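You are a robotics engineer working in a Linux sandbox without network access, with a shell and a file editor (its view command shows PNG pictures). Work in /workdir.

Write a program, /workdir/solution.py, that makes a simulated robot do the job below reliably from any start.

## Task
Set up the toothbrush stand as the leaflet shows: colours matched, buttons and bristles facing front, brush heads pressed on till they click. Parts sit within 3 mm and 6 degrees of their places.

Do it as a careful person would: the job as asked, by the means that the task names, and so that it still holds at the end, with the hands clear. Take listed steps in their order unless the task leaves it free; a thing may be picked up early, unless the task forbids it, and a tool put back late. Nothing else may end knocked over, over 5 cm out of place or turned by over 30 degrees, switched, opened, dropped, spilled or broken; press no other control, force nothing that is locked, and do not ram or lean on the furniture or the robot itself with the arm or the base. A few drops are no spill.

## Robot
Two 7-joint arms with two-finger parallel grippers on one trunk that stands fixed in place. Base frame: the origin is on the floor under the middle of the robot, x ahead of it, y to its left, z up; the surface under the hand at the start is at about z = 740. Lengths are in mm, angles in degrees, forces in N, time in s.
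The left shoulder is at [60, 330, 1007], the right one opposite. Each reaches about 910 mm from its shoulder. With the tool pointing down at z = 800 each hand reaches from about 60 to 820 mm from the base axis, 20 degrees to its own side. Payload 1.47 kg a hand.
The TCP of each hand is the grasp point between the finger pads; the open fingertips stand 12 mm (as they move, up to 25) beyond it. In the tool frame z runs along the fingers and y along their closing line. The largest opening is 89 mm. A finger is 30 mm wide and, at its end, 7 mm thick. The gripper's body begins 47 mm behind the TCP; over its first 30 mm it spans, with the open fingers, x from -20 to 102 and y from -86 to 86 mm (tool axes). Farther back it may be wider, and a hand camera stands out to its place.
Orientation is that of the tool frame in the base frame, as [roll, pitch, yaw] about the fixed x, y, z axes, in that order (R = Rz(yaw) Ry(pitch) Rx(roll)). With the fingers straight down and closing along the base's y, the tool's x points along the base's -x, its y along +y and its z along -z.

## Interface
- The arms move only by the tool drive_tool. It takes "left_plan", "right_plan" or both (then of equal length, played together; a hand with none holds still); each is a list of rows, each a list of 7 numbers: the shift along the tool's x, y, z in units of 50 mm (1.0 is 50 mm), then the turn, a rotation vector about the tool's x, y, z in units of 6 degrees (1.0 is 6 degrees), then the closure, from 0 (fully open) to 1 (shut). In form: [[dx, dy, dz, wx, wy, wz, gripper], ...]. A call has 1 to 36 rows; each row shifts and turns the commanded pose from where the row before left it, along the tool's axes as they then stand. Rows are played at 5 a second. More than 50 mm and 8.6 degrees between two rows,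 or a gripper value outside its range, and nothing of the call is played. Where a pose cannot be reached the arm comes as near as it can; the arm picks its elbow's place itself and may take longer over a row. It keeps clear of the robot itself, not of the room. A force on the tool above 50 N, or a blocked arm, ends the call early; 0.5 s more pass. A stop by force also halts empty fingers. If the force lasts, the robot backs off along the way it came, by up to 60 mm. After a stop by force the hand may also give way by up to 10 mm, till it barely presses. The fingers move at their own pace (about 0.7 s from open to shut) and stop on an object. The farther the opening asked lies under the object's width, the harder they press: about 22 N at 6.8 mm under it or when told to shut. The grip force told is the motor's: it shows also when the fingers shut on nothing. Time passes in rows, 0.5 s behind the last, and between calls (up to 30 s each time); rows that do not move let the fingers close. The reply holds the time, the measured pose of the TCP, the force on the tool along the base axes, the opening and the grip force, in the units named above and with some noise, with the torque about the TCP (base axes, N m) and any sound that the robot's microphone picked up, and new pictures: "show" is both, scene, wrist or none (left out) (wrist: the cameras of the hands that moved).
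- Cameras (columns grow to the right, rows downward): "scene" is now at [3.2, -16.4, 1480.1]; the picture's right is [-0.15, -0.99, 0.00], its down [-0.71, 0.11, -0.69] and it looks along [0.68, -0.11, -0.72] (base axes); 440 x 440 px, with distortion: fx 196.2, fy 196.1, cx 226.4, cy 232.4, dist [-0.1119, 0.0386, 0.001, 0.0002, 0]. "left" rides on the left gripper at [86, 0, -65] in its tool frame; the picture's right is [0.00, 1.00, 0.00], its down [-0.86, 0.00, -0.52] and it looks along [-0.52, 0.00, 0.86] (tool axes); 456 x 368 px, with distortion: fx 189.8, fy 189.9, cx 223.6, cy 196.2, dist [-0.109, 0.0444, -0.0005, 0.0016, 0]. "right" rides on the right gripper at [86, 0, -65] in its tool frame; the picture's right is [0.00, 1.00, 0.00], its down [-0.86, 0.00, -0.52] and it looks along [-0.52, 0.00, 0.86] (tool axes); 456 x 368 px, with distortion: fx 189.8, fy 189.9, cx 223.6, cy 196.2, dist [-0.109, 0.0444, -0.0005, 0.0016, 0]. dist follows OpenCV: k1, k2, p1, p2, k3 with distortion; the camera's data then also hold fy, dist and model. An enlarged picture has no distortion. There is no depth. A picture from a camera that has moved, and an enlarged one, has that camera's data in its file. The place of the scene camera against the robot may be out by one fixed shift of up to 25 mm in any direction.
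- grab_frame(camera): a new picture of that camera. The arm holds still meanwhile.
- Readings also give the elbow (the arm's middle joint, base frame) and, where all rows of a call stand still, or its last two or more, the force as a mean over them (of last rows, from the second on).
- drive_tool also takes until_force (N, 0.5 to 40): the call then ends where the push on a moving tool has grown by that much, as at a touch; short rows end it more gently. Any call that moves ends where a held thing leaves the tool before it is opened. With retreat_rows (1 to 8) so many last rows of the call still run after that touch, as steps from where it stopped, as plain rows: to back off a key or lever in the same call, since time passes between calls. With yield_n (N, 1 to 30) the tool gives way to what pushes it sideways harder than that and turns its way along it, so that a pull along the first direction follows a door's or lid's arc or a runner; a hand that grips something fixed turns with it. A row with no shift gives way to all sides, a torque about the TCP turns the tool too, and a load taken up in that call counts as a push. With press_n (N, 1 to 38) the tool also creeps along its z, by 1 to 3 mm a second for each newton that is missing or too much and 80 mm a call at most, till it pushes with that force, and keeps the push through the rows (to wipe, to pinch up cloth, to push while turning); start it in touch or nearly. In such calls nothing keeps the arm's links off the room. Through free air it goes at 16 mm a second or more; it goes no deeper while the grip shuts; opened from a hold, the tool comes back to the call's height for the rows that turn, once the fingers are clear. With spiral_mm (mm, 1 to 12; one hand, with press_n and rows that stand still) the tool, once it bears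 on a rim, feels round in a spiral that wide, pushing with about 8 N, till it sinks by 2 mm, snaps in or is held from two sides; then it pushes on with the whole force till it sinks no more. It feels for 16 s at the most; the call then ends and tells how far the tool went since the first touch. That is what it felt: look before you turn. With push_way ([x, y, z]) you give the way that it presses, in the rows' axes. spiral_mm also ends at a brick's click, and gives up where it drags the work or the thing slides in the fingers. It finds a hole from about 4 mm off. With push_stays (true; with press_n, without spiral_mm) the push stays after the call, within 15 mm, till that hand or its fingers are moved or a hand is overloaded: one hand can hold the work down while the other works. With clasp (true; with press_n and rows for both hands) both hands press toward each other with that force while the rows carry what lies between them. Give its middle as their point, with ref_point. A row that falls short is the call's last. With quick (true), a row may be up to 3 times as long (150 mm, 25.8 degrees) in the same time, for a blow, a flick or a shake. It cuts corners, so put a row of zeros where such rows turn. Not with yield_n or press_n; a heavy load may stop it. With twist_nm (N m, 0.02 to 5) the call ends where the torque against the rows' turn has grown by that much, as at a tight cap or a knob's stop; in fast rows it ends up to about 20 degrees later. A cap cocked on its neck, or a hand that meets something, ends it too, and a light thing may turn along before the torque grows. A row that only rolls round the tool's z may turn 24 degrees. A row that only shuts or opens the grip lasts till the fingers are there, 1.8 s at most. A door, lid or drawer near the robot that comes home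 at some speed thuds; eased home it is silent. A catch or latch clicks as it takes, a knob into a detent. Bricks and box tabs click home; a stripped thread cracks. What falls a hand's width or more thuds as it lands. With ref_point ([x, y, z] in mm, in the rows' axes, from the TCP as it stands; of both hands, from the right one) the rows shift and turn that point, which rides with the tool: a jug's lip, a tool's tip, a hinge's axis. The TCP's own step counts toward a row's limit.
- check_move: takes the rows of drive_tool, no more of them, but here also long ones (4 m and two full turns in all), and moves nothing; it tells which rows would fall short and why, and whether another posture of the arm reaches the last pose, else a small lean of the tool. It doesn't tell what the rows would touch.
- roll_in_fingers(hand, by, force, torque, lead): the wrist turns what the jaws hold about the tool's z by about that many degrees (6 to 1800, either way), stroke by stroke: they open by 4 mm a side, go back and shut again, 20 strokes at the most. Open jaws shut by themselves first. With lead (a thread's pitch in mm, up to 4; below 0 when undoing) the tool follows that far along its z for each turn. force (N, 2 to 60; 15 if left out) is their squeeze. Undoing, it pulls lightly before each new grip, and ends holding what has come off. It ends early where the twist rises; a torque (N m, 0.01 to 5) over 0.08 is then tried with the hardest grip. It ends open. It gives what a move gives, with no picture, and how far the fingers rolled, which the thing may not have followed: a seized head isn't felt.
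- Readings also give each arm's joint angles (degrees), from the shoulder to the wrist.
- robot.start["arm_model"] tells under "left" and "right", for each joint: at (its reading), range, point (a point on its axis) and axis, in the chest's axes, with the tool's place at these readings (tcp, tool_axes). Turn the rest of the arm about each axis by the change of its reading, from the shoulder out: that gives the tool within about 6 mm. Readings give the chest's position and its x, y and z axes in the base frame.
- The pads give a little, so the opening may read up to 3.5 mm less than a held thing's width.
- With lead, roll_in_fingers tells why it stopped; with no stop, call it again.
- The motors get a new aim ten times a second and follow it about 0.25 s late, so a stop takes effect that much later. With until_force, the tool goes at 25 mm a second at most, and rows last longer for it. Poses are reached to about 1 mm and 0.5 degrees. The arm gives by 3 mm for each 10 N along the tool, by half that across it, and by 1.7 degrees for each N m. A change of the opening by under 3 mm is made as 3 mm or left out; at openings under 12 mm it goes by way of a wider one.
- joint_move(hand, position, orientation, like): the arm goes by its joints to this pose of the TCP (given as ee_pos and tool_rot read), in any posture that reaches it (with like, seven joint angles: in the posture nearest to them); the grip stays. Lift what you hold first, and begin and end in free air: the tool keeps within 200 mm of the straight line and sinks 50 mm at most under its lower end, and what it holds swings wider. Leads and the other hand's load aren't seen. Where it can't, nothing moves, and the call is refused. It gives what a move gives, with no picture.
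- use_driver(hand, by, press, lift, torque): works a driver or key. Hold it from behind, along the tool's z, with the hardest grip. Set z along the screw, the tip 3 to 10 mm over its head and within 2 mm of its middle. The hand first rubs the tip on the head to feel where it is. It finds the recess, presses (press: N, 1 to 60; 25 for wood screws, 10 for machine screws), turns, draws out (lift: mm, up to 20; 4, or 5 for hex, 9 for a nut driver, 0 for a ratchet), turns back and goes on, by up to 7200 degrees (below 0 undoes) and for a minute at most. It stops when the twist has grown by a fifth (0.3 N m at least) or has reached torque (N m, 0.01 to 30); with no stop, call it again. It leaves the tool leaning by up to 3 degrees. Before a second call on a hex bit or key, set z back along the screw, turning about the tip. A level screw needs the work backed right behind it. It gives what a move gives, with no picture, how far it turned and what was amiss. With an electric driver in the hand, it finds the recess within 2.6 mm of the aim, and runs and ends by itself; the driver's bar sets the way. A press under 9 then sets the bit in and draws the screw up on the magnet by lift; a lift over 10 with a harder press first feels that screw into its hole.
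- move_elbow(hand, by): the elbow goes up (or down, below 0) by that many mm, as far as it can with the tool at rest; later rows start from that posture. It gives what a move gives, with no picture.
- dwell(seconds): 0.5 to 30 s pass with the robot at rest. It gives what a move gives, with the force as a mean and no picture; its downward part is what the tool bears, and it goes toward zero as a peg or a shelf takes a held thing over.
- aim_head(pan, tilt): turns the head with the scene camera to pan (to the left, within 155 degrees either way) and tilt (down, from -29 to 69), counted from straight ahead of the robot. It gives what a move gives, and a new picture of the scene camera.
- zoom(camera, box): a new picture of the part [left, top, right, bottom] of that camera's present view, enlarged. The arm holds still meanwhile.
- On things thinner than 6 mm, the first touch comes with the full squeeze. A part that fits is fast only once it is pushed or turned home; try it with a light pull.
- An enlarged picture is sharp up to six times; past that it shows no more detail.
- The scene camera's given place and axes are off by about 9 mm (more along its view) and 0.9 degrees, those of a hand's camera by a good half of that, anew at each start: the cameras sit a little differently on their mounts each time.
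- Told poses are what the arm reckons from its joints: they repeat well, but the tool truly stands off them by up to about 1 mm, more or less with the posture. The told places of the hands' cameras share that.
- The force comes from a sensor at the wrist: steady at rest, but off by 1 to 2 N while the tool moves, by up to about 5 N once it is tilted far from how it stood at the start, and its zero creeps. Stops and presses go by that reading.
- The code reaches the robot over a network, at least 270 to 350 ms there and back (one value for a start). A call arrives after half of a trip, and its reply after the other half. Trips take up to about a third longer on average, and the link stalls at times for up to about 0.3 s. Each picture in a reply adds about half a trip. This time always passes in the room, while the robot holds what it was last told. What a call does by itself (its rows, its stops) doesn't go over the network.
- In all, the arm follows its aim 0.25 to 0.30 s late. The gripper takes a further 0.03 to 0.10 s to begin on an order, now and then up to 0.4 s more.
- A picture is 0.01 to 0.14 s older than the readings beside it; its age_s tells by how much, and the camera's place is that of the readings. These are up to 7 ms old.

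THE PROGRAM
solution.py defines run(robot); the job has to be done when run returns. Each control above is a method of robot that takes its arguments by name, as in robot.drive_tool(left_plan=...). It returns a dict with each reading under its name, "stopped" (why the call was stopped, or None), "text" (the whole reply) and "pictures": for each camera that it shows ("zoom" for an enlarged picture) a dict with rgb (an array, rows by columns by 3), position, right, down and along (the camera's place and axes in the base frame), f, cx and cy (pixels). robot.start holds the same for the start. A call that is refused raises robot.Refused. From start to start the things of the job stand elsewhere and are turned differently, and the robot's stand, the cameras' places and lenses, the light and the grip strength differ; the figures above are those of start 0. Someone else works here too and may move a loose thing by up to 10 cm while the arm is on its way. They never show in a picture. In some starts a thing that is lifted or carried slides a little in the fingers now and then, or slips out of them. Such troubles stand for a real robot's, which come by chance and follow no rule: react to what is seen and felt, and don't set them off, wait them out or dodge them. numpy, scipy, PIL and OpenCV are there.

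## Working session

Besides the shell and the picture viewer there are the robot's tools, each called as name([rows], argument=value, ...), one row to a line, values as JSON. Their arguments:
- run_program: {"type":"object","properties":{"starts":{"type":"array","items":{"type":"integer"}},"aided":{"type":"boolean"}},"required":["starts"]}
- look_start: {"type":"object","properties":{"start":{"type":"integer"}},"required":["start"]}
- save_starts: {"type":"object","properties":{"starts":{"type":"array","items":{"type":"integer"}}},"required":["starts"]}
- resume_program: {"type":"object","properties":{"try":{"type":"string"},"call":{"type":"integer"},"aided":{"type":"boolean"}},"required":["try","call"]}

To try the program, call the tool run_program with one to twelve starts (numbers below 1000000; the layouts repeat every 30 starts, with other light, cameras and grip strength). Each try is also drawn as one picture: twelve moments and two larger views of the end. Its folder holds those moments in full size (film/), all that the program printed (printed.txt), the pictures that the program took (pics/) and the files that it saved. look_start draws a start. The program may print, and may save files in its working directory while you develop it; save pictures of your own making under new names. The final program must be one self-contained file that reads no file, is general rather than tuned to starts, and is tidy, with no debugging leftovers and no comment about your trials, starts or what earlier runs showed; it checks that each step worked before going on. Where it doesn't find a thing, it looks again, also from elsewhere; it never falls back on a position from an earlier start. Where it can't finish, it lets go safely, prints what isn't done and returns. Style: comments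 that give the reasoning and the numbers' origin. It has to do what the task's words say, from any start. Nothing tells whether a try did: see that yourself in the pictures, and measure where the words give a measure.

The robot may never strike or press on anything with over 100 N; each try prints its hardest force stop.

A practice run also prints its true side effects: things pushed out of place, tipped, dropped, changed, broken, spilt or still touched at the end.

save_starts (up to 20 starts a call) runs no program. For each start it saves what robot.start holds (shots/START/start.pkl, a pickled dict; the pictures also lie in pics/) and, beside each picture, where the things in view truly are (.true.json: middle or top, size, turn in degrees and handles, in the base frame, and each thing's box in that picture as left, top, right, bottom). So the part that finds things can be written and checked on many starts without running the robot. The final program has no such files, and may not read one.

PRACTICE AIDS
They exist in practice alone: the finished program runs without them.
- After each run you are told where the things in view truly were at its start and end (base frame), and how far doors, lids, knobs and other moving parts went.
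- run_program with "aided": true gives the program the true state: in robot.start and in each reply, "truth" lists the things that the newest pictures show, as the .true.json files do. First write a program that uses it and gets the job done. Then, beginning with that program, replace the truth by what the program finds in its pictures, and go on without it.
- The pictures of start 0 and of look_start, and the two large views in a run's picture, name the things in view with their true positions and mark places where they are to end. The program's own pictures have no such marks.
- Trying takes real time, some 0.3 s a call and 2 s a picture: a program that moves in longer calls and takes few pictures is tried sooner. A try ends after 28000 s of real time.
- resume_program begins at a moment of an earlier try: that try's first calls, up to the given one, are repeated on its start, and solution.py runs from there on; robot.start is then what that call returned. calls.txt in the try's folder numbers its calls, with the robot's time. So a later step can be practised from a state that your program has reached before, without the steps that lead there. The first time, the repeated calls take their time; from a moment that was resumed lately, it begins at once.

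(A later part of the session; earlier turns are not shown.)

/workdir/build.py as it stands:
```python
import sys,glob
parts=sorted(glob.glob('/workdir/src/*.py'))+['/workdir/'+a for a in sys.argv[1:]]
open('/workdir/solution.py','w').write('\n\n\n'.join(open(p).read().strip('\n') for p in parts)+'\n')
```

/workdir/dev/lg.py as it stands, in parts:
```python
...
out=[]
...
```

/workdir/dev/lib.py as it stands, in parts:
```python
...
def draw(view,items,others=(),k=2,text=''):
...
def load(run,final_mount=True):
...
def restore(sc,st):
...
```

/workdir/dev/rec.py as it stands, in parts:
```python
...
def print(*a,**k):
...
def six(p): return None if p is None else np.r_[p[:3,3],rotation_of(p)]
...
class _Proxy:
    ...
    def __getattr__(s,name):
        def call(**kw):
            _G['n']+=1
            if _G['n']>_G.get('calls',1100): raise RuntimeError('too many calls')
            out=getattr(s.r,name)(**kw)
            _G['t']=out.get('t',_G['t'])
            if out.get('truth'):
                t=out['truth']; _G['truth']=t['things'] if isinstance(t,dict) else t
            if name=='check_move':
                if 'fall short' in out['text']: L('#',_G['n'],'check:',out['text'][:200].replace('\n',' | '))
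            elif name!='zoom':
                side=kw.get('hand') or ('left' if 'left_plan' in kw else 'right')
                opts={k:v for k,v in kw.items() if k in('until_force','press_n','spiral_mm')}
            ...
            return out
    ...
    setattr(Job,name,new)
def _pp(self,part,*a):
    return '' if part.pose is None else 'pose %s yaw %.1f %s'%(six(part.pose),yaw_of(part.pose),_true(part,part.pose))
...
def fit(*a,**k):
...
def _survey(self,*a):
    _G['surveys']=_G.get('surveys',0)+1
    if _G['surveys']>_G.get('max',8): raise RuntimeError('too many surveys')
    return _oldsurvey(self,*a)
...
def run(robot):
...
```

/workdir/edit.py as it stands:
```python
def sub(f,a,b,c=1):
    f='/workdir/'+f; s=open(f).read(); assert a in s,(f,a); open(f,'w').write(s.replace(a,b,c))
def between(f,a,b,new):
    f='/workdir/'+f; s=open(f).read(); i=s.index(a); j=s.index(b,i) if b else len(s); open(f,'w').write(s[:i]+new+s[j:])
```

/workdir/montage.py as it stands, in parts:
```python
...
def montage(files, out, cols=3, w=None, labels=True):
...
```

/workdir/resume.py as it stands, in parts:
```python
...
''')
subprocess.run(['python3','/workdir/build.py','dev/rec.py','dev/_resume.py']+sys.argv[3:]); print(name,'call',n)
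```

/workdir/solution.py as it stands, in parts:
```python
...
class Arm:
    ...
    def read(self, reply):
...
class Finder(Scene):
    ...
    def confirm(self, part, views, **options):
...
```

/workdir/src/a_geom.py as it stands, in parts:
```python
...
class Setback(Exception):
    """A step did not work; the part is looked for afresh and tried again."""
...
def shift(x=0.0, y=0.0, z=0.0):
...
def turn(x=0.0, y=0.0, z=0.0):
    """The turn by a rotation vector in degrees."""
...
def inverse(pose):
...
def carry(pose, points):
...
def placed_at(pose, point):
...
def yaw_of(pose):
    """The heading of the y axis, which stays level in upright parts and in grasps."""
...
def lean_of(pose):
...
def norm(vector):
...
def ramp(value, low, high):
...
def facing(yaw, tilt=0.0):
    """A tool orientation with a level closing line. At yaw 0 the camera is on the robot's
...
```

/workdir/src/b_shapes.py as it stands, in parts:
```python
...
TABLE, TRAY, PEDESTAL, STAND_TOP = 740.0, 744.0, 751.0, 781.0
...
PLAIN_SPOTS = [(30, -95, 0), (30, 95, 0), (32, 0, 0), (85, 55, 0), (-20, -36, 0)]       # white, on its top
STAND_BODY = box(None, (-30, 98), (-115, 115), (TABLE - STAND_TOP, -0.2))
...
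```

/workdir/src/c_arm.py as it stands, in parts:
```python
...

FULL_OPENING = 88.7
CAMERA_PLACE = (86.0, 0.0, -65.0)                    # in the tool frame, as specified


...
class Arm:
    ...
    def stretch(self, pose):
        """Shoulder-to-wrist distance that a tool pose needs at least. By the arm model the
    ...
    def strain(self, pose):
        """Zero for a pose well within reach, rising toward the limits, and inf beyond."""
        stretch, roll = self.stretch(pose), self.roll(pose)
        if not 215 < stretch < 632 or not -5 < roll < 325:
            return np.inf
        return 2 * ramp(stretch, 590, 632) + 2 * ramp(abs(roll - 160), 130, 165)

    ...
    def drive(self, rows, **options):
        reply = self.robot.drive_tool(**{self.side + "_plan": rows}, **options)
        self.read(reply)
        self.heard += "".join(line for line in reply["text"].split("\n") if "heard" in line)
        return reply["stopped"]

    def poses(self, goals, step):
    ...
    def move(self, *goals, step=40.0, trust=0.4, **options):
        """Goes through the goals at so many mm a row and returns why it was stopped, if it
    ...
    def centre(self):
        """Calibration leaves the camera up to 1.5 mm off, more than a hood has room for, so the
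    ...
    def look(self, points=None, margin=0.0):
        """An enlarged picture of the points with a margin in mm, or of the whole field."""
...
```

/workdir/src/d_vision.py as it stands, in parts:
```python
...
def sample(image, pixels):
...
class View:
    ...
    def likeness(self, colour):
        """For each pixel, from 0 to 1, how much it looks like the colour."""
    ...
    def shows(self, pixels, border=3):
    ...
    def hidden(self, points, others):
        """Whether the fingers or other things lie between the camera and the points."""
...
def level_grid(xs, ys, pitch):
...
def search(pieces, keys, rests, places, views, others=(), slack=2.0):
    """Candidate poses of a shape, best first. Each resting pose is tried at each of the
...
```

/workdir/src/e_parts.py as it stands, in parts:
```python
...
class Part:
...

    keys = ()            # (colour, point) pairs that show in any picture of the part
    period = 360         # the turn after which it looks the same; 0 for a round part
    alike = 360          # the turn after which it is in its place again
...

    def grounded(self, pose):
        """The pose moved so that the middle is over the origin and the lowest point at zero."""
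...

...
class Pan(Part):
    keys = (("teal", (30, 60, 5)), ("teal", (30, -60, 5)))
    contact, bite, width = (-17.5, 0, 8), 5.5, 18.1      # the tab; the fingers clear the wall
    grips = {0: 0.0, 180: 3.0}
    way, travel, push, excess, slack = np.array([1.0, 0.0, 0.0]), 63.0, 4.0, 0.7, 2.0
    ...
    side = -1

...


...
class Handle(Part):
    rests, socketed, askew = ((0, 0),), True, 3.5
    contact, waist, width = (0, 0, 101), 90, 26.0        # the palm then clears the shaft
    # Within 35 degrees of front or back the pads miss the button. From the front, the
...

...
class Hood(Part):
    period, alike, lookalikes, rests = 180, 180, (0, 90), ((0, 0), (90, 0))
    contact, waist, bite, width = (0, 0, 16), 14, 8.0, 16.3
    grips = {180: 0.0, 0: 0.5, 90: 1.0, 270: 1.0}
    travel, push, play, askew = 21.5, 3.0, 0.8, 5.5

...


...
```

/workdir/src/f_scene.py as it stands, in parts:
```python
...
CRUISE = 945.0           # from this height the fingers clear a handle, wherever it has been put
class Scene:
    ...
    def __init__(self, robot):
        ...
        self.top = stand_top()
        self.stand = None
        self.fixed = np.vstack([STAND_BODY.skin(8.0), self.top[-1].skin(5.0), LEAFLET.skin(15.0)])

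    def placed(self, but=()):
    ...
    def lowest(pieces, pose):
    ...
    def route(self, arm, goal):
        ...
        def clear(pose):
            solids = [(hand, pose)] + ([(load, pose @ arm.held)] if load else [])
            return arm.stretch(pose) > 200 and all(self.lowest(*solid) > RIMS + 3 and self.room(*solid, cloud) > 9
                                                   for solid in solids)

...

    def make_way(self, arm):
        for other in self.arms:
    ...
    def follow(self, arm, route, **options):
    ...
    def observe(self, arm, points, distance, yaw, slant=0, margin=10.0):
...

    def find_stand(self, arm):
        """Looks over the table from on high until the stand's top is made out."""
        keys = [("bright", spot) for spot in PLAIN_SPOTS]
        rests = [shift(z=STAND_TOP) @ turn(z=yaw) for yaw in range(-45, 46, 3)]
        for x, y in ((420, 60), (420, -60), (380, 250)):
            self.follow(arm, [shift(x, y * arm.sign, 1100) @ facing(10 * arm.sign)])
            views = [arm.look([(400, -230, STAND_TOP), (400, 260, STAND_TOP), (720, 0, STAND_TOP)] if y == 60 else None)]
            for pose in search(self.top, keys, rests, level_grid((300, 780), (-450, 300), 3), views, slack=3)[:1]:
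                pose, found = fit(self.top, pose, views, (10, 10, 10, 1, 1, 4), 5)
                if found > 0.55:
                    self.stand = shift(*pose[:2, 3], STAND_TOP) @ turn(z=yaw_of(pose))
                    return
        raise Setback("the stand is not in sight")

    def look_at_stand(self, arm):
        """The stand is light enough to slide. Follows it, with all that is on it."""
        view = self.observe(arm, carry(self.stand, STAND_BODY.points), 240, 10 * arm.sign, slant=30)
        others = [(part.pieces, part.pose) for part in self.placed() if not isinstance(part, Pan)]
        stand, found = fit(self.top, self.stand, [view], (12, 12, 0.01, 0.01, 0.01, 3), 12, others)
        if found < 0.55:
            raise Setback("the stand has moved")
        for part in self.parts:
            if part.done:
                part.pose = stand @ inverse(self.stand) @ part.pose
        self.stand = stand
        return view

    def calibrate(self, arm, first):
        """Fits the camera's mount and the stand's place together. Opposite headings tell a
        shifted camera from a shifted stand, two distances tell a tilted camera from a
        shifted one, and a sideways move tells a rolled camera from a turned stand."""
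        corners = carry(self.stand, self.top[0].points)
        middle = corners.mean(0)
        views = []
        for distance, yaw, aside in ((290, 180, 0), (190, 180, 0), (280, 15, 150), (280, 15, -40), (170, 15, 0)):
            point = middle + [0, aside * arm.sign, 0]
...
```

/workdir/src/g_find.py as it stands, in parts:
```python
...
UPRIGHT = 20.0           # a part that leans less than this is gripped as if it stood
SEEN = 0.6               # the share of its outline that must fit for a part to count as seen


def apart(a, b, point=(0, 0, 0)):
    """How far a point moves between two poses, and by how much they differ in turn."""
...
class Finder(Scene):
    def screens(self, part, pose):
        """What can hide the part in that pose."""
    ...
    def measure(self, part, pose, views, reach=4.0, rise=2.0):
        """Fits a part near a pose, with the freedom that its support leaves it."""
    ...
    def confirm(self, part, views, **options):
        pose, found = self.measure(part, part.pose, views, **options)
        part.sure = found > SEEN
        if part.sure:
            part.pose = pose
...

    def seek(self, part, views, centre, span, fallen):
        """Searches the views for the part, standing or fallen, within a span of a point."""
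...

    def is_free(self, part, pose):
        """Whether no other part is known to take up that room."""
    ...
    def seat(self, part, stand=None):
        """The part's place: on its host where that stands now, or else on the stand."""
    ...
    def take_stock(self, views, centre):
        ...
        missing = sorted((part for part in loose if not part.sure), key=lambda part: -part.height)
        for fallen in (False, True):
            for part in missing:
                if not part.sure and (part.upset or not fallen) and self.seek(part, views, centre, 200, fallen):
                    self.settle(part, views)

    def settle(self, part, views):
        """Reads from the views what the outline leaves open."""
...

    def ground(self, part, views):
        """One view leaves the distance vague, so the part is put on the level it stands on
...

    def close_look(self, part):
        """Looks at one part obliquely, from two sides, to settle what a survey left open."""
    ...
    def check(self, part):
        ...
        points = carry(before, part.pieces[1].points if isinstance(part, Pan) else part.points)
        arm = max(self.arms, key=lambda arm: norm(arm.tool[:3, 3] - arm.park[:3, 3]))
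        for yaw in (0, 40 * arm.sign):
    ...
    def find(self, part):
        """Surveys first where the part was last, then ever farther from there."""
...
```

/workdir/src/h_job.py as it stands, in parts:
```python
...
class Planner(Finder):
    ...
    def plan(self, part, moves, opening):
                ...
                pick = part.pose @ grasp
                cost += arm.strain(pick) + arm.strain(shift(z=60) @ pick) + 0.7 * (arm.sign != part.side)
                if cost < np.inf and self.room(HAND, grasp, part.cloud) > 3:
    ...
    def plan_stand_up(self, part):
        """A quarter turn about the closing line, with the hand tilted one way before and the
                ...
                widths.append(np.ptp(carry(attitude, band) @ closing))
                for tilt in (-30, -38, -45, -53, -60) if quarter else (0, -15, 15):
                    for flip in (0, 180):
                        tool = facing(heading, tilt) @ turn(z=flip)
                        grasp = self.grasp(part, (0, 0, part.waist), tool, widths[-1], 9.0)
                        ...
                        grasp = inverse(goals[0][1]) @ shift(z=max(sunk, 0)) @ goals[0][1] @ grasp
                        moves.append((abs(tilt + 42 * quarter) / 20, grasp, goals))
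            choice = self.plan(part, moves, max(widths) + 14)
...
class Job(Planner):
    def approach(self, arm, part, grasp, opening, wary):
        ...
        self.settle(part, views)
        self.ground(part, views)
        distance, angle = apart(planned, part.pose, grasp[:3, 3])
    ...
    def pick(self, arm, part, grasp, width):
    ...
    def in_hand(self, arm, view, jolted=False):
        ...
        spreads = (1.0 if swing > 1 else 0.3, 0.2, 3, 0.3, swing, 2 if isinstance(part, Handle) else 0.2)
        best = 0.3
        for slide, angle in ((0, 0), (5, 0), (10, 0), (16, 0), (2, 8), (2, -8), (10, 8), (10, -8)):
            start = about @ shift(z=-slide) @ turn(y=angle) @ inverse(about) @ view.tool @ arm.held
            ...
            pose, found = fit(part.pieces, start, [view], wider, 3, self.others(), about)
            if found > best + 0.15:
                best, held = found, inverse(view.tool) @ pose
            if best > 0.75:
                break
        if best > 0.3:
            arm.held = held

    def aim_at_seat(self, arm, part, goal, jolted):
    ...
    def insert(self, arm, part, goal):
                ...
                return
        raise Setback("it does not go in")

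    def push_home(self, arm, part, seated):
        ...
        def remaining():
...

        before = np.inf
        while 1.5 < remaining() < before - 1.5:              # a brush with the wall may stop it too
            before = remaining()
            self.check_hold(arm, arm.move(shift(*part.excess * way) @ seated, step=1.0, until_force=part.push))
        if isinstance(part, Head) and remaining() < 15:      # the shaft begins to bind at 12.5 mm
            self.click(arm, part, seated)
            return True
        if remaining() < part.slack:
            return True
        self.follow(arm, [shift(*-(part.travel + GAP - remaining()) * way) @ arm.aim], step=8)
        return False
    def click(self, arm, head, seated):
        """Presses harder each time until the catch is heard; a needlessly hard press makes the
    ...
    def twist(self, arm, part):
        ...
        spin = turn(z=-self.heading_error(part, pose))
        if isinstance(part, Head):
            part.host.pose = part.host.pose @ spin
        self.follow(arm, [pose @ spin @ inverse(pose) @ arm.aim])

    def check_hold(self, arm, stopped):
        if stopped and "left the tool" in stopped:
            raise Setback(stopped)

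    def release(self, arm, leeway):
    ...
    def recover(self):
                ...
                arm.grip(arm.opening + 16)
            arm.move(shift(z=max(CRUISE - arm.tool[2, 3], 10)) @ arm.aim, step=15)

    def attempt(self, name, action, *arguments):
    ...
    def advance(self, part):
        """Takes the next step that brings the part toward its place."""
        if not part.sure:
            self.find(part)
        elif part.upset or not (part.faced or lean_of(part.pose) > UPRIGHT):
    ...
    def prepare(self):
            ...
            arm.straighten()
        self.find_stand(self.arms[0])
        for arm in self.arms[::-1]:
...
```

View /workdir/tmp/t.png

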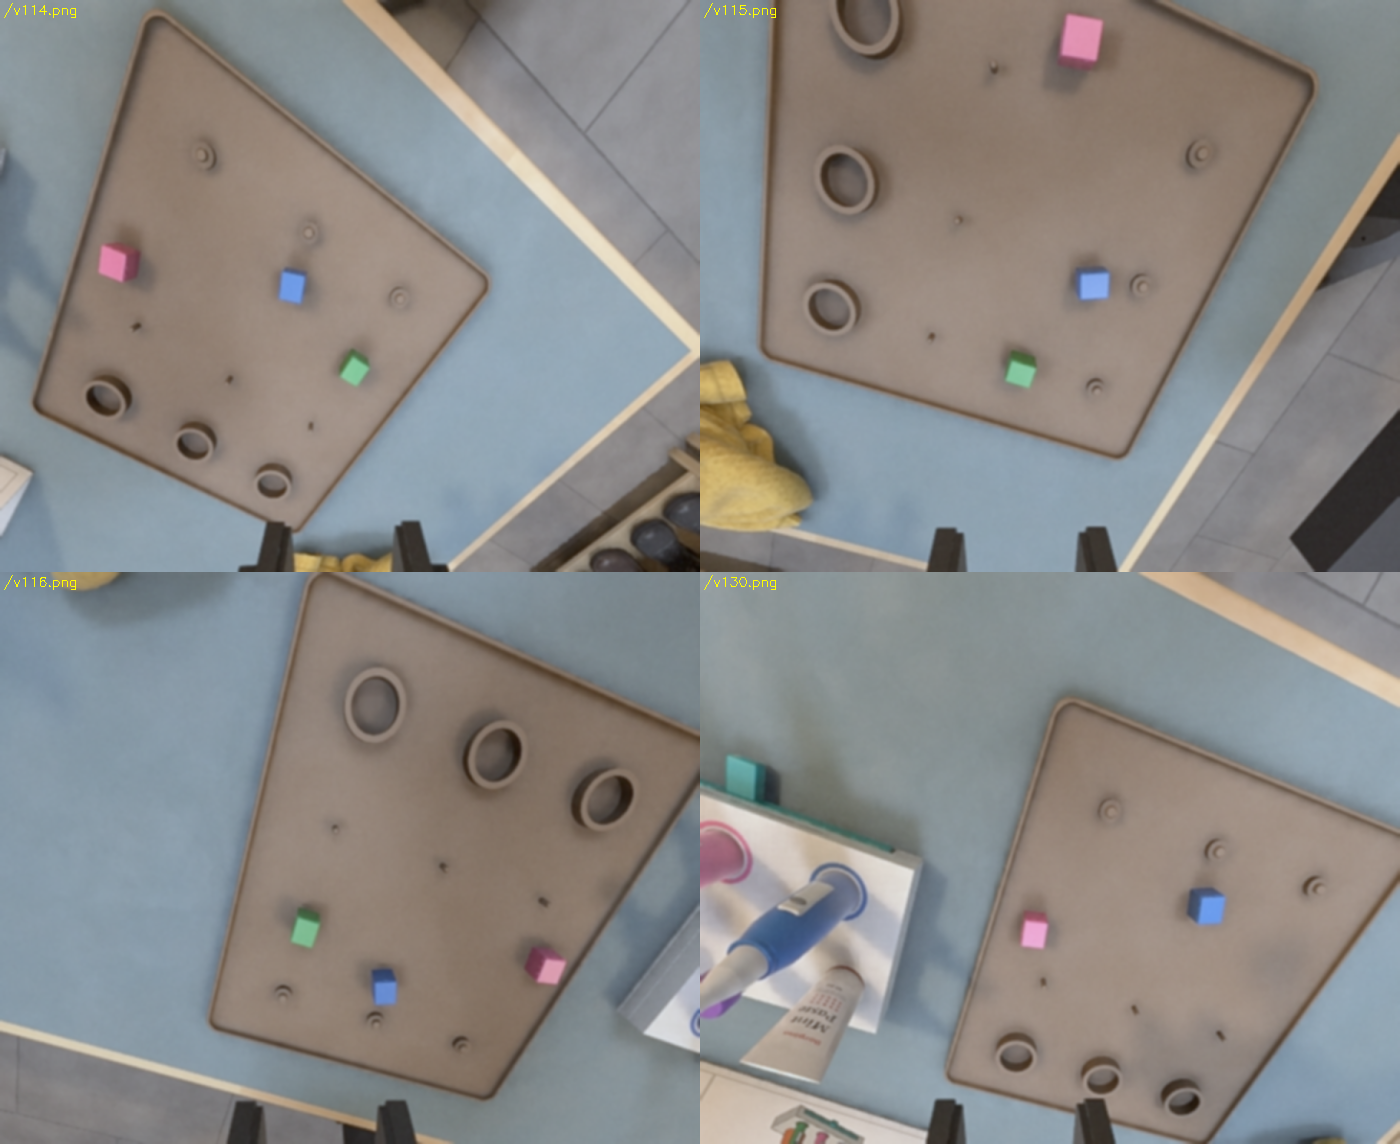

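```bash
cd /workdir && python3 - <<'E'
from edit import *
# --- arm
sub('src/c_arm.py','''        if not 215 < stretch < 632 or not -5 < roll < 325:
            return np.inf
        return 2 * ramp(stretch, 590, 632) + 2 * ramp(abs(roll - 160), 130, 165)''','''        if not 215 < stretch < 628 or not -5 < roll < 325:
            return np.inf
        return 5 * ramp(stretch, 560, 628) ** 2 + 2 * ramp(abs(roll - 160), 130, 165)''')
sub('src/c_arm.py','''        return reply["stopped"]
''','''        return DROPPED if self.load and self.opening < 1 else reply["stopped"]
''')
sub('src/c_arm.py','''FULL_OPENING = 88.7
''','''FULL_OPENING = 88.7
DROPPED = "the held thing left the tool"             # in the robot's own words
''')
# --- parts
sub('src/e_parts.py','''    keys = (("teal", (30, 60, 5)), ("teal", (30, -60, 5)))
''','''    keys = (("teal", (-12, 0, 12)), ("teal", (30, 60, 5)), ("teal", (30, -60, 5)))
    seen = 0.48                                          # its walls mirror the tray
''')
sub('src/e_parts.py','grips = {0: 0.0, 180: 3.0}','grips = {0: 0.0, 180: 1.0}')
sub('src/e_parts.py','''    period = 360         #''','''    seen = 0.6           # the share of its outline that must fit for it to count as seen
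    period = 360         #''')
sub('src/e_parts.py','''    contact, waist, bite, width = (0, 0, 16), 14, 8.0, 16.3
''','''    contact, waist, bite, width = (0, 0, 19), 14, 5.5, 16.3          # the fingertips stay above the tray's pegs
''')
sub('src/e_parts.py','''    def grounded(self, pose):''','''    def propped(self):
        """Poses in which a socket, a rim or another part holds one end up."""
        step = np.degrees(30 / max(self.height, 50))                 # its ends move by 15 mm
        poses = [turn(z=yaw) @ turn(y=lean) for lean in np.arange(step, 115, step) if abs(lean - 90) > 3
                 for yaw in np.linspace(0, 360, int(360 / step * np.sin(np.radians(lean))), endpoint=False)]
        return [self.grounded(pose) for pose in poses]

    def grounded(self, pose):''')
# --- finding
sub('src/g_find.py','''SEEN = 0.6               # the share of its outline that must fit for a part to count as seen
''','')
sub('src/g_find.py','''        part.sure = found > SEEN
''','''        # In its seat a part is expected, and it borders on things of its own colour.
        part.sure = found > (0.42 if apart(pose, self.seat(part))[0] < 3 else part.seen)
''')
between('src/g_find.py','    def seek(','    def is_free','''    def seek(self, part, views, centre, rests, slack):
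        """Searches the views for the part in the given resting poses, within 200 mm of a point."""
        places = level_grid(centre[0] + np.array([-200, 200]), centre[1] + np.array([-200, 200]), slack)
        local = carry(inverse(self.stand), places)
        on_stand = (np.abs(local[:, 0] - 34) < 64) & (np.abs(local[:, 1]) < 115)
        levels = [((TABLE + TRAY) / 2, places[~on_stand]), (STAND_TOP, places[on_stand])]
        if isinstance(part, Ring):
            levels.append((PEDESTAL, places[~on_stand]))
        starts = [self.seat(part)]
        for z, spots in levels:
            if len(spots) and rests:
                raised = [shift(z=z) @ rest for rest in rests]
                ranked = search(part.pieces, part.keys, raised, spots, views, self.screens(part, raised[0]), slack)
                starts += [pose for pose in ranked[:40] if self.is_free(part, pose)][:int(2 * slack)]
        best = part.seen
        for start in starts:
            if slack > 2:
                start = self.measure(part, start, views, reach=3 * slack, rise=slack)[0]
            pose, found = self.measure(part, start, views)
            if found > best and self.is_free(part, pose):
                best, part.pose, part.sure, part.faced = found, pose, True, False
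        return part.sure

''')
sub('src/g_find.py','''        for fallen in (False, True):
            for part in missing:
                if not part.sure and (part.upset or not fallen) and self.seek(part, views, centre, 200, fallen):
                    self.settle(part, views)
''','''        for poses, slack in (("standing", 2.0), ("fallen", 2.0), ("propped", 4.0)):
            for part in missing:
                if part.sure or not (part.upset or poses == "standing"):
                    continue
                if self.seek(part, views, centre, getattr(part, poses)(), slack):
                    self.settle(part, views)
''')
between('src/g_find.py','    def ground(','    def close_look','''    def ground(self, part, view):
        """One view leaves the distance vague, so the part is put on the level it stands on
        and fitted there. The colour around its foot tells the tray from the table."""
        bottom = self.lowest(part.pieces, part.pose)
        foot = carry(part.pose, part.cloud)
        foot = foot[foot[:, 2] < bottom + 4]
        outward = foot - foot.mean(0)
        around = foot + 6 * outward / (norm(outward)[:, None] + 1e-6)
        pixels = view.pixels(around)
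        pixels = pixels[view.shows(pixels) & ~view.hidden(around, self.others())]
        on_table = len(pixels) and sample(view.likeness("tray"), pixels).mean() < 0.3
        levels = [TABLE] if on_table else [TRAY] + [PEDESTAL] * isinstance(part, Ring)
        level = min(levels + [STAND_TOP], key=lambda z: abs(z - bottom))
        if abs(level - bottom) < 6:
            part.pose = self.measure(part, shift(z=level - bottom) @ part.pose, [view], reach=3.0, rise=0.1)[0]

''')
# --- job
sub('src/h_job.py','''cost += arm.strain(pick) + arm.strain(shift(z=60) @ pick) + 0.7 * (arm.sign != part.side)''','''above = placed_at(pick, (*pick[:2, 3], max(CRUISE, pick[2, 3])))
                cost += (arm.strain(pick) + arm.strain(above)) / 2 + 0.7 * (arm.sign != part.side)''')
sub('src/h_job.py','''                for tilt in (-30, -38, -45, -53, -60) if quarter else (0, -15, 15):
                    for flip in (0, 180):
                        tool = facing(heading, tilt) @ turn(z=flip)''','''                for tilt in range(-16, 17, 8):
                    for flip in (0, 180):
                        tool = facing(heading, tilt - angle / 2) @ turn(z=flip)''')
sub('src/h_job.py','abs(tilt + 42 * quarter) / 20','abs(tilt - 3) / 20')
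sub('src/h_job.py','self.ground(part, views)','self.ground(part, views[0])')
sub('src/h_job.py','''        best = 0.3
        for slide''','''        best, held = 0.0, arm.held
        for slide''')
sub('src/h_job.py','''            if found > best + 0.15:
                best, held = found, inverse(view.tool) @ pose
            if best > 0.75:
                break
        if best > 0.3:
            arm.held = held
''','''            # A large change needs better evidence than a small one.
            if found > (max(best + 0.15, 0.55) if slide else 0.35):
                best, held = found, inverse(view.tool) @ pose
            if best > 0.75:
                break
        arm.held = held
''')
sub('src/h_job.py','''        before = np.inf
        while''','''        before, outside = np.inf, remaining() > part.travel
        while''')
sub('src/h_job.py','''        if isinstance(part, Head) and remaining() < 15:      # the shaft begins to bind at 12.5 mm
            self.click(arm, part, seated)
            return True
        if remaining() < part.slack:
            return True
''','''        if isinstance(part, Head):
            # The shaft binds 12.5 mm short of home. A head that sinks freely has missed it.
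            if (7 if outside else -np.inf) < remaining() < 15:
                self.click(arm, part, seated)
                return True
        elif remaining() < part.slack:
            return True
''')
sub('src/h_job.py','''if stopped and "left the tool" in stopped:''','''if stopped and DROPPED in stopped:''')
sub('src/h_job.py','''            arm.move(shift(z=max(CRUISE - arm.tool[2, 3], 10)) @ arm.aim, step=15)
''','''            arm.move(shift(z=max(CRUISE - arm.tool[2, 3], 10)) @ arm.aim, step=15)
''')
sub('src/h_job.py','''        raise Setback("it does not go in")
''','''        self.stand_sure = False
        raise Setback("it does not go in")
''')
sub('src/h_job.py','''        if not part.sure:
            self.find(part)''','''        if not self.stand_sure:
            self.look_at_stand(self.busy_arm())
        elif not part.sure:
            self.find(part)''')
sub('src/f_scene.py','''        self.stand = None
''','''        self.stand = None
        self.stand_sure = True        # nothing suggests that it has moved
''')
sub('src/f_scene.py','''    def make_way(self, arm):''','''    def busy_arm(self):
        return max(self.arms, key=lambda arm: norm(arm.tool[:3, 3] - arm.park[:3, 3]))

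    def make_way(self, arm):''')
sub('src/g_find.py','''arm = max(self.arms, key=lambda arm: norm(arm.tool[:3, 3] - arm.park[:3, 3]))''','''arm = self.busy_arm()''')
between('src/f_scene.py','    def find_stand(','    def calibrate','''    def find_stand(self, arm):
        """Looks over the table from on high until the stand's top is made out. Returns its pose."""
        keys = [("bright", spot) for spot in PLAIN_SPOTS]
        rests = [shift(z=STAND_TOP) @ turn(z=yaw) for yaw in range(-45, 46, 3)]
        middle = [(400, -230, STAND_TOP), (400, 260, STAND_TOP), (720, 0, STAND_TOP)]
        for x, y, field in ((420, 60, middle), (420, -60, None), (380, 250, None)):
            self.follow(arm, [shift(x, y * arm.sign, 1100) @ facing(10 * arm.sign)])
            views = [arm.look(field)]
            for pose in search(self.top, keys, rests, level_grid((300, 780), (-450, 300), 3), views, slack=3)[:1]:
                pose, found = fit(self.top, pose, views, (10, 10, 10, 1, 1, 4), 5)
                if found > 0.55:
                    return shift(*pose[:2, 3], STAND_TOP) @ turn(z=yaw_of(pose))
        raise Setback("the stand is not in sight")

    def look_at_stand(self, arm):
        """The stand is light enough to slide. Follows it, with all that is on it."""
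        for lost in (False, True):
            if lost:
                self.follow(arm, [placed_at(arm.aim, (*arm.aim[:2, 3], 1100))])
                self.move_stand(self.find_stand(arm))
            view = self.observe(arm, carry(self.stand, STAND_BODY.points), 240, 10 * arm.sign, slant=30)
            others = [(part.pieces, part.pose) for part in self.placed() if not isinstance(part, Pan)]
            stand, found = fit(self.top, self.stand, [view], (12, 12, 0.01, 0.01, 0.01, 3), 12, others)
            if found > 0.5:
                self.move_stand(stand)
                return view
        raise Setback("the stand is not clear in the picture")

    def move_stand(self, stand):
        for part in self.parts:
            if part.done:
                part.pose = stand @ inverse(self.stand) @ part.pose
        self.stand, self.stand_sure = stand, True

''')
sub('src/h_job.py','''        self.find_stand(self.arms[0])''','''        self.stand = self.find_stand(self.arms[0])''')
sub('dev/rec.py',"def _pp(self,part,*a):","def _pp(self,part,*a,**k):")
E
cd dev; python3 plansim.py 0,1,3,4,5,10 | cut -c1-900; cat > t12.py <<'E'
"""t12.py RUN firstview part: replay a search on three survey views"""
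from lib import *
sc,V,d=load(sys.argv[1]); n=int(sys.argv[2]); restore(sc,d['views'][n+2]['state'])
p=[p for p in sc.parts if sys.argv[3] in p.name][0]; vs=V[n:n+3]; c=p.pose[:3,3] if p.pose is not None else carry(sc.stand,(-10,290*p.side,0))
p.sure=False
print([(t['name'],t['centre'],t['yaw'],t['tilt']) for t in d['views'][n+2]['truth'] if 'centre' in t and (t['tilt']>3 or type(p).__name__.lower() in t['name'])])
for poses,slack in (("standing", 2.0), ("fallen", 2.0), ("propped", 4.0)):
    t=time.time(); r=getattr(p,poses)(); ok=sc.seek(p,vs,c,r,slack); print(poses,len(r),ok,'%.1f s'%(time.time()-t),ok and (carry(p.pose,p.middle),lean_of(p.pose),sc.measure(p,p.pose,vs)[1]))
    if ok: break
ims=[]
for v in vs: f=f'/tmp/v{v.n}.png'; cv2.imwrite(f,draw(v,[(p.pieces,p.pose)] if p.sure else [])); ims.append(f)
import subprocess; subprocess.run(['python3','/workdir/montage.py','/workdir/tmp/t.png','3','520']+ims)
E
python3 lg.py 018_start4 'install green handle' 22 | tail -12
```

```text
0 [576.4 -35.6] dpan:r y180/180 t0 s362/480 r180/212 | ptube:r y-144/-90 t-24 s441/578 r141/116 | stime:r y-159/-135 t-8 s444/564 r166/163 | bbeak:r y-149/-120 t0 s535/565 r143/142 | ghand:l y15/0 t16 s521/563 r32/43 | phand:l y6/29 t0 s572/577 r12/65 | bhand:l y61/30 t0 s568/540 r59/59 | gring:l y-179/165 t-16 s338/561 r205/207 | pring:l y-179/149 t-8 s353/550 r191/185 | bring:l y90/59 t0 s384/552 r89/89 | ghead:l y-179/180 t-24 s414/563 r201/224 | phead:l y-179/180 t-8 s467/576 r188/216 | bhead:l y-179/180 t0 s500/571 r179/209 | ghood:l y10/0 t24 s396/565 r39/44 | phood:l y21/0 t8 s387/580 r32/36 | bhood:l y-179/180 t0 s439/577 r179/209
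1 [476.4 -35.6] drip pan NONE | ptube:r y-117/89 t0 s386/557 r130/308 | stime:r y-154/-120 t0 s377/518 r154/153 | bbeak:r y-113/-75 t0 s425/477 r105/101 | ghand:l y19/0 t8 s462/524 r37/48 | phand:l y9/29 t0 s471/502 r17/71 | bhand:l y64/29 t0 s462/459 r63/65 | gring:l y95/74 t0 s332/562 r122/121 | pring:l y95/74 t0 s304/515 r110/116 | bring:l y-175/149 t0 s289/474 r185/185 | ghead:l y-175/180 t0 s431/581 r204/226 | phead:l y-175/180 t0 s407/536 r194/221 | bhead:l y-175/180 t0 s396/496 r184/215 | ghood:l y141/180 t0 s399/586 r162/226 | phood:l y124/180 t0 s357/542 r131/221 | bhood:l y-175/180 t0 s339/503 r184/215
3 [426.4 114.4] dpan:l y0/0 t0 s516/312 r64/34 | ptube:l y89/89 t0 s556/402 r135/106 | stime:r y98/119 t0 s350/576 r283/287 | bbeak:r y-105/-75 t0 s402/519 r116/117 | ghand:l y25/9 t0 s422/419 r25/48 | phand:l y-174/-149 t0 s427/381 r175/240 | bhand:l y59/30 t0 s445/352 r41/51 | gring:l y180/149 t8 s290/472 r180/187 | pring:l y89/30 t-16 s287/436 r60/57 | bring:l y-90/-150 t0 s289/371 r238/231 | ghead:l y180/180 t0 s358/459 r180/218 | phead:l y180/180 t0 s364/425 r168/210 | bhead:l y180/180 t0 s384/400 r157/201 | ghood:l y180/180 t0 s303/466 r180/218 | phood:l y141/180 t0 s334/433 r124/210 | bhood:l y180/180 t0 s332/408 r153/201
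4 [426.4 -35.6] dpan:l y0/0 t16 s622/366 r76/56 | ptube:r y-90/-90 t0 s402/520 r101/131 | stime:r y-117/-90 t0 s344/478 r123/126 | bbeak:r y75/120 t0 s399/434 r276/269 | ghand:l y25/9 t0 s445/518 r43/60 | phand:l y4/29 t0 s427/467 r14/74 | bhand:l y59/30 t0 s422/422 r59/68 | gring:l y89/74 t0 s289/531 r121/125 | pring:r y0/-30 t0 s591/438 r66/68 | bring:l y180/134 t8 s290/476 r179/173 | ghead:l y180/180 t0 s384/551 r202/230 | phead:l y180/180 t0 s364/504 r191/225 | bhead:l y180/180 t0 s358/462 r179/218 | ghood:l y-145/180 t0 s359/557 r243/230 | phood:l y-92/180 t0 s389/510 r274/225 | bhood:l y180/180 t0 s303/469 r179/219
5 [526.4  64.4] dpan:r y7/0 t0 s322/501 r8/43 | ptube:l y97/89 t-16 s581/484 r135/103 | stime:r y-157/-135 t-8 s387/577 r171/173 | bbeak:r y-84/-60 t0 s464/567 r90/92 | ghand:l y25/9 t0 s516/522 r30/45 | phand:l y-174/-149 t0 s514/485 r182/239 | bhand:l y59/30 t0 s523/455 r49/52 | gring:l y180/149 t0 s338/535 r188/185 | pring:l y-90/-120 t0 s335/499 r265/269 | bring:l y-90/-135 t0 s347/470 r253/247 | ghead:l y180/180 t0 s449/555 r186/216 | phead:l y180/180 t0 s447/520 r177/209 | bhead:l y180/180 t0 s457/492 r167/202 | ghood:l y180/180 t0 s391/561 r187/216 | phood:l y112/89 t0 s393/526 r104/119 | bhood:l y180/180 t0 s399/499 r165/202
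10 [526.4 -85.6] dpan:r y-177/180 t0 s295/411 r168/210 | ptube:r y-134/-90 t0 s418/568 r139/121 | stime:r y-135/-105 t0 s392/535 r130/132 | bbeak:r y78/105 t0 s468/502 r270/274 | ghand:l y14/0 t16 s487/567 r39/50 | phand:l y4/29 t0 s526/569 r17/71 | bhand:l y59/30 t0 s515/526 r64/66 | gring:r y0/-30 t0 s534/463 r52/50 | pring:l y180/165 t0 s352/581 r199/206 | bring:l y89/59 t0 s337/539 r97/96 | ghead:r y180/180 t-8 s588/451 r225/200 | phead:l y180/180 t-8 s425/571 r195/222 | bhead:l y180/180 t0 s448/558 r185/216 | ghood:r y180/180 t0 s571/492 r227/200 | phood:l y-158/180 t-8 s441/576 r223/222 | bhood:l y180/180 t0 s390/564 r186/216
> survey 20.00 370.78 0
view 33 call 161
view 34 call 164
view 35 call 167
fit [-0.16 0.15 -0.69 0. -0.01 -1.62] 0.76
< confirm True yaw -23.6 mine-true [-0.4 -0.3 0.34] dyaw 1.4 tilt 0
fit [-0.68 -0.08 -1.06 -0. 0. -0. ] 0.79
< confirm True yaw -0.0 mine-true [0.03 -0.52 -3.83] dyaw -0.0 tilt 0
fit [-0.88 0.01 -2.21 0. 0. -0. ] 0.79
< confirm True yaw -0.0 mine-true [-0.14 0.25 -4.33] dyaw -0.0 tilt 0
fit [-0.44 -0.16 -1.07 0. -0. -2.52] 0.73
< confirm True yaw -1.4 mine-true [0.48 -0.25 -0.13] dyaw -1.4 tilt 0
```

```bash
cd /workdir && python3 - <<'E'
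from edit import *
sub('src/c_arm.py','''        if not 215 < stretch < 628 or not -5 < roll < 325:
            return np.inf
        return 5 * ramp(stretch, 560, 628) ** 2 + 2 * ramp(abs(roll - 160), 130, 165)''','''        if not FOLDED < stretch < 628 or not -5 < roll < 325:
            return np.inf
        return 5 * ramp(stretch, 580, 628) ** 2 + ramp(stretch, 240, FOLDED) + 2 * ramp(abs(roll - 160), 130, 165)''')
sub('src/c_arm.py','''FULL_OPENING = 88.7
''','''FULL_OPENING = 88.7
FOLDED = 155.0                                       # the wrist comes little nearer to the shoulder
''')
sub('src/f_scene.py','arm.stretch(pose) > 200','arm.stretch(pose) > FOLDED')
sub('src/h_job.py','(arm.strain(pick) + arm.strain(above)) / 2 +','arm.strain(pick) / 2 + arm.strain(above) +')
E
cd dev; python3 plansim.py 1,2,4,8,11,14 | cut -c1-170;  python3 t12.py 018_start4 33 'green handle'
```

```text
1 [476.4 -35.6] dpan:r y-173/180 t0 s261/398 r170/218 | ptube:r y-117/89 t0 s386/557 r130/308 | stime:r y-154/-120 t0 s377/518 r154/153 | bbeak:r y-113/-75 t0 s425/477 r1
2 [476.4 -35.6] dpan:r y-3/0 t0 s273/398 r6/38 | ptube:r y-131/-90 t0 s396/557 r142/128 | stime:r y-147/-105 t0 s364/518 r143/138 | bbeak:r y72/105 t0 s430/477 r279/281 |
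4 [426.4 -35.6] dpan:r y180/180 t0 s245/361 r181/222 | ptube:r y-90/-90 t0 s402/520 r101/131 | stime:r y-117/-90 t0 s344/478 r123/126 | bbeak:r y75/120 t0 s399/434 r276/2
8 [476.4  14.4] dpan:r y177/180 t0 s268/431 r195/223 | ptube:r y152/-90 t0 s451/588 r220/131 | stime:r y-131/-105 t0 s390/546 r143/142 | bbeak:r y-148/-120 t0 s363/500 r1
11 [426.4  64.4] dpan:r y-4/0 t0 s248/433 r32/51 | ptube:r y-117/-90 t0 s370/588 r144/138 | stime:r y-124/-90 t0 s385/541 r138/134 | bbeak:r y-79/-45 t0 s325/488 r85/83 |
14 [476.4  64.4] dpan:r y-6/0 t0 s286/466 r30/46 | ptube:r y-96/-90 t-8 s442/594 r114/133 | stime:r y-109/-90 t0 s415/577 r131/131 | bbeak:r y-106/-75 t0 s392/527 r111/11
[('toothbrush handle', [515.0, 255.0, 821.0], -115.0, 0), ('toothbrush handle', [515.0, 175.0, 821.0], -75.0, 0), ('toothbrush handle', [497.0, 310.0, 822.0], -59.0, 26)]
standing 4 False 0.3 s False
fallen 61 False 0.6 s False
propped 203 True 1.7 s (array([497.28, 310.58, 822.69]), np.float64(26.8506834969737), np.float64(0.7220849576201253))
```

View /workdir/tmp/t.png

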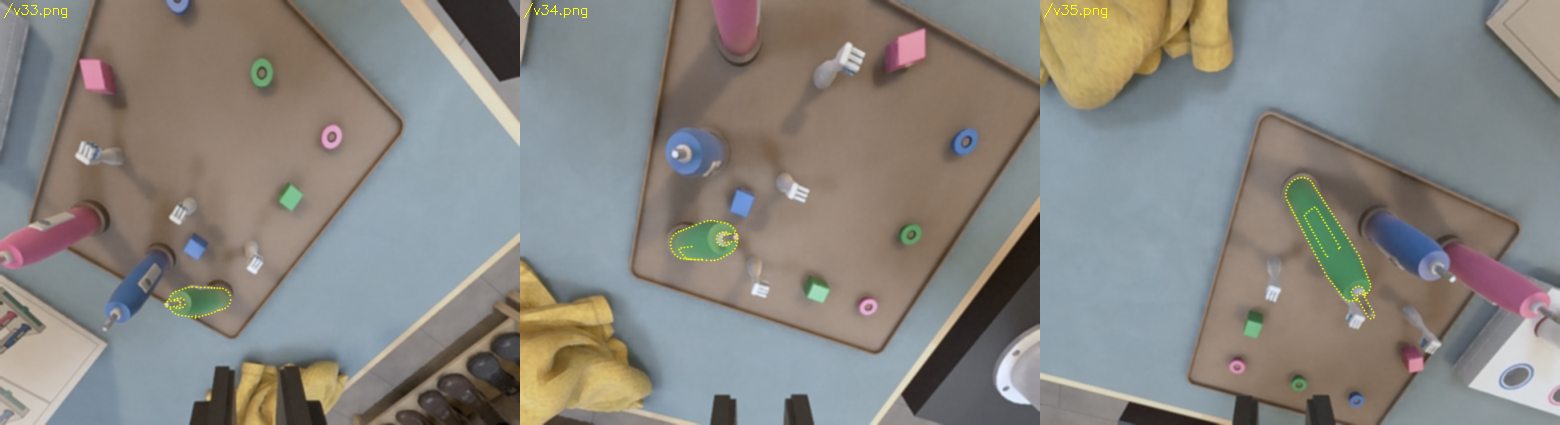

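```bash
cd /workdir && python3 - <<'E'
from edit import *
sub('src/h_job.py','''tool = facing(heading, tilt - angle / 2) @ turn(z=flip)''','''tool = facing(heading, tilt + (45 - angle) * quarter) @ turn(z=flip)''')
sub('src/e_parts.py','''    contact, waist, width = (0, 0, 101), 90, 26.0        # the palm then clears the shaft''','''    contact, width = (0, 0, 101), 26.0                   # the palm then clears the shaft
    waist = 60                                           # the pads then stay below the button''')
sub('dev/rec.py',"_G.get('calls',1100)","_G.get('calls',850)")
sub('dev/rec.py',"_G.get('max',8)","_G.get('max',12)")
E
python3 build.py dev/rec.py && python3 -c "import ast;ast.parse(open('solution.py').read())" && python3 -m pyflakes solution.py 2>/dev/null | head; cd dev; python3 - <<'E'
from lib import *
sc,V,d=load('018_start4'); restore(sc,d['views'][35]['state']); p=sc.parts[4]; p.sure=False
sc.seek(p,V[33:36],p.pose[:3,3],p.propped(),4.0)
for a in sc.arms: a.can_follow=lambda *g:True; a.joints[2]=0; a.tool=a.aim=a.park.copy()
arm,g,goal,w=sc.plan_stand_up(p); print(arm.side,six(p.pose@g),180-lean_of(p.pose@g),six(goal@g),180-lean_of(goal@g),w)
for n,nm in ((20,'tube'),(24,'timer'),(28,'beak')):
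    restore(sc,d['views'][n]['state']); p=[p for p in sc.parts if nm in p.name][0]; sc.confirm(p,[V[n]]); a=p.pose[2,3]; sc.ground(p,V[n]); print(a,p.pose[2,3])
sc,V,d=load('018_start0')
for n,nm in ((25,'pan'),(40,'timer'),(51,'timer'),(74,'green name'),(81,'green name'),(96,"green handle's"),(118,'green hood'),(125,'green hood'),(59,'green handle')):
    restore(sc,d['views'][n]['state']); p=[p for p in sc.parts if nm in p.name][0]; sc.confirm(p,[V[n]]); a=sc.lowest(p.pieces,p.pose); sc.ground(p,V[n]); print(nm,a,sc.lowest(p.pieces,p.pose))
E
```

```text
left [ 504.57  320.38  822.39   73.55 -145.9    11.75] 18.149316503026228 [ 328.08  -27.27  811.2    61.97 -122.93   25.67] 44.99999999999994 25.906942222309247
746.4594253467346 744.0129063634117
743.6725940630738 743.9993318795943
744.4078808456454 744.024556251276
pan 743.8860698273191 743.974089496929
timer 740.1735215523491 739.9568720060308
timer 739.1441102797285 739.9939653414058
green name 751.0752464861646 751.0030545191211
green name 740.509107905786 740.0028039558294
green handle's 744.5581223039359 744.001816765615
green hood 744.0329479464939 744.0026364102082
green hood 739.6034694678419 739.9965101564189
green handle 744.2016729587289 743.9995712957991
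```

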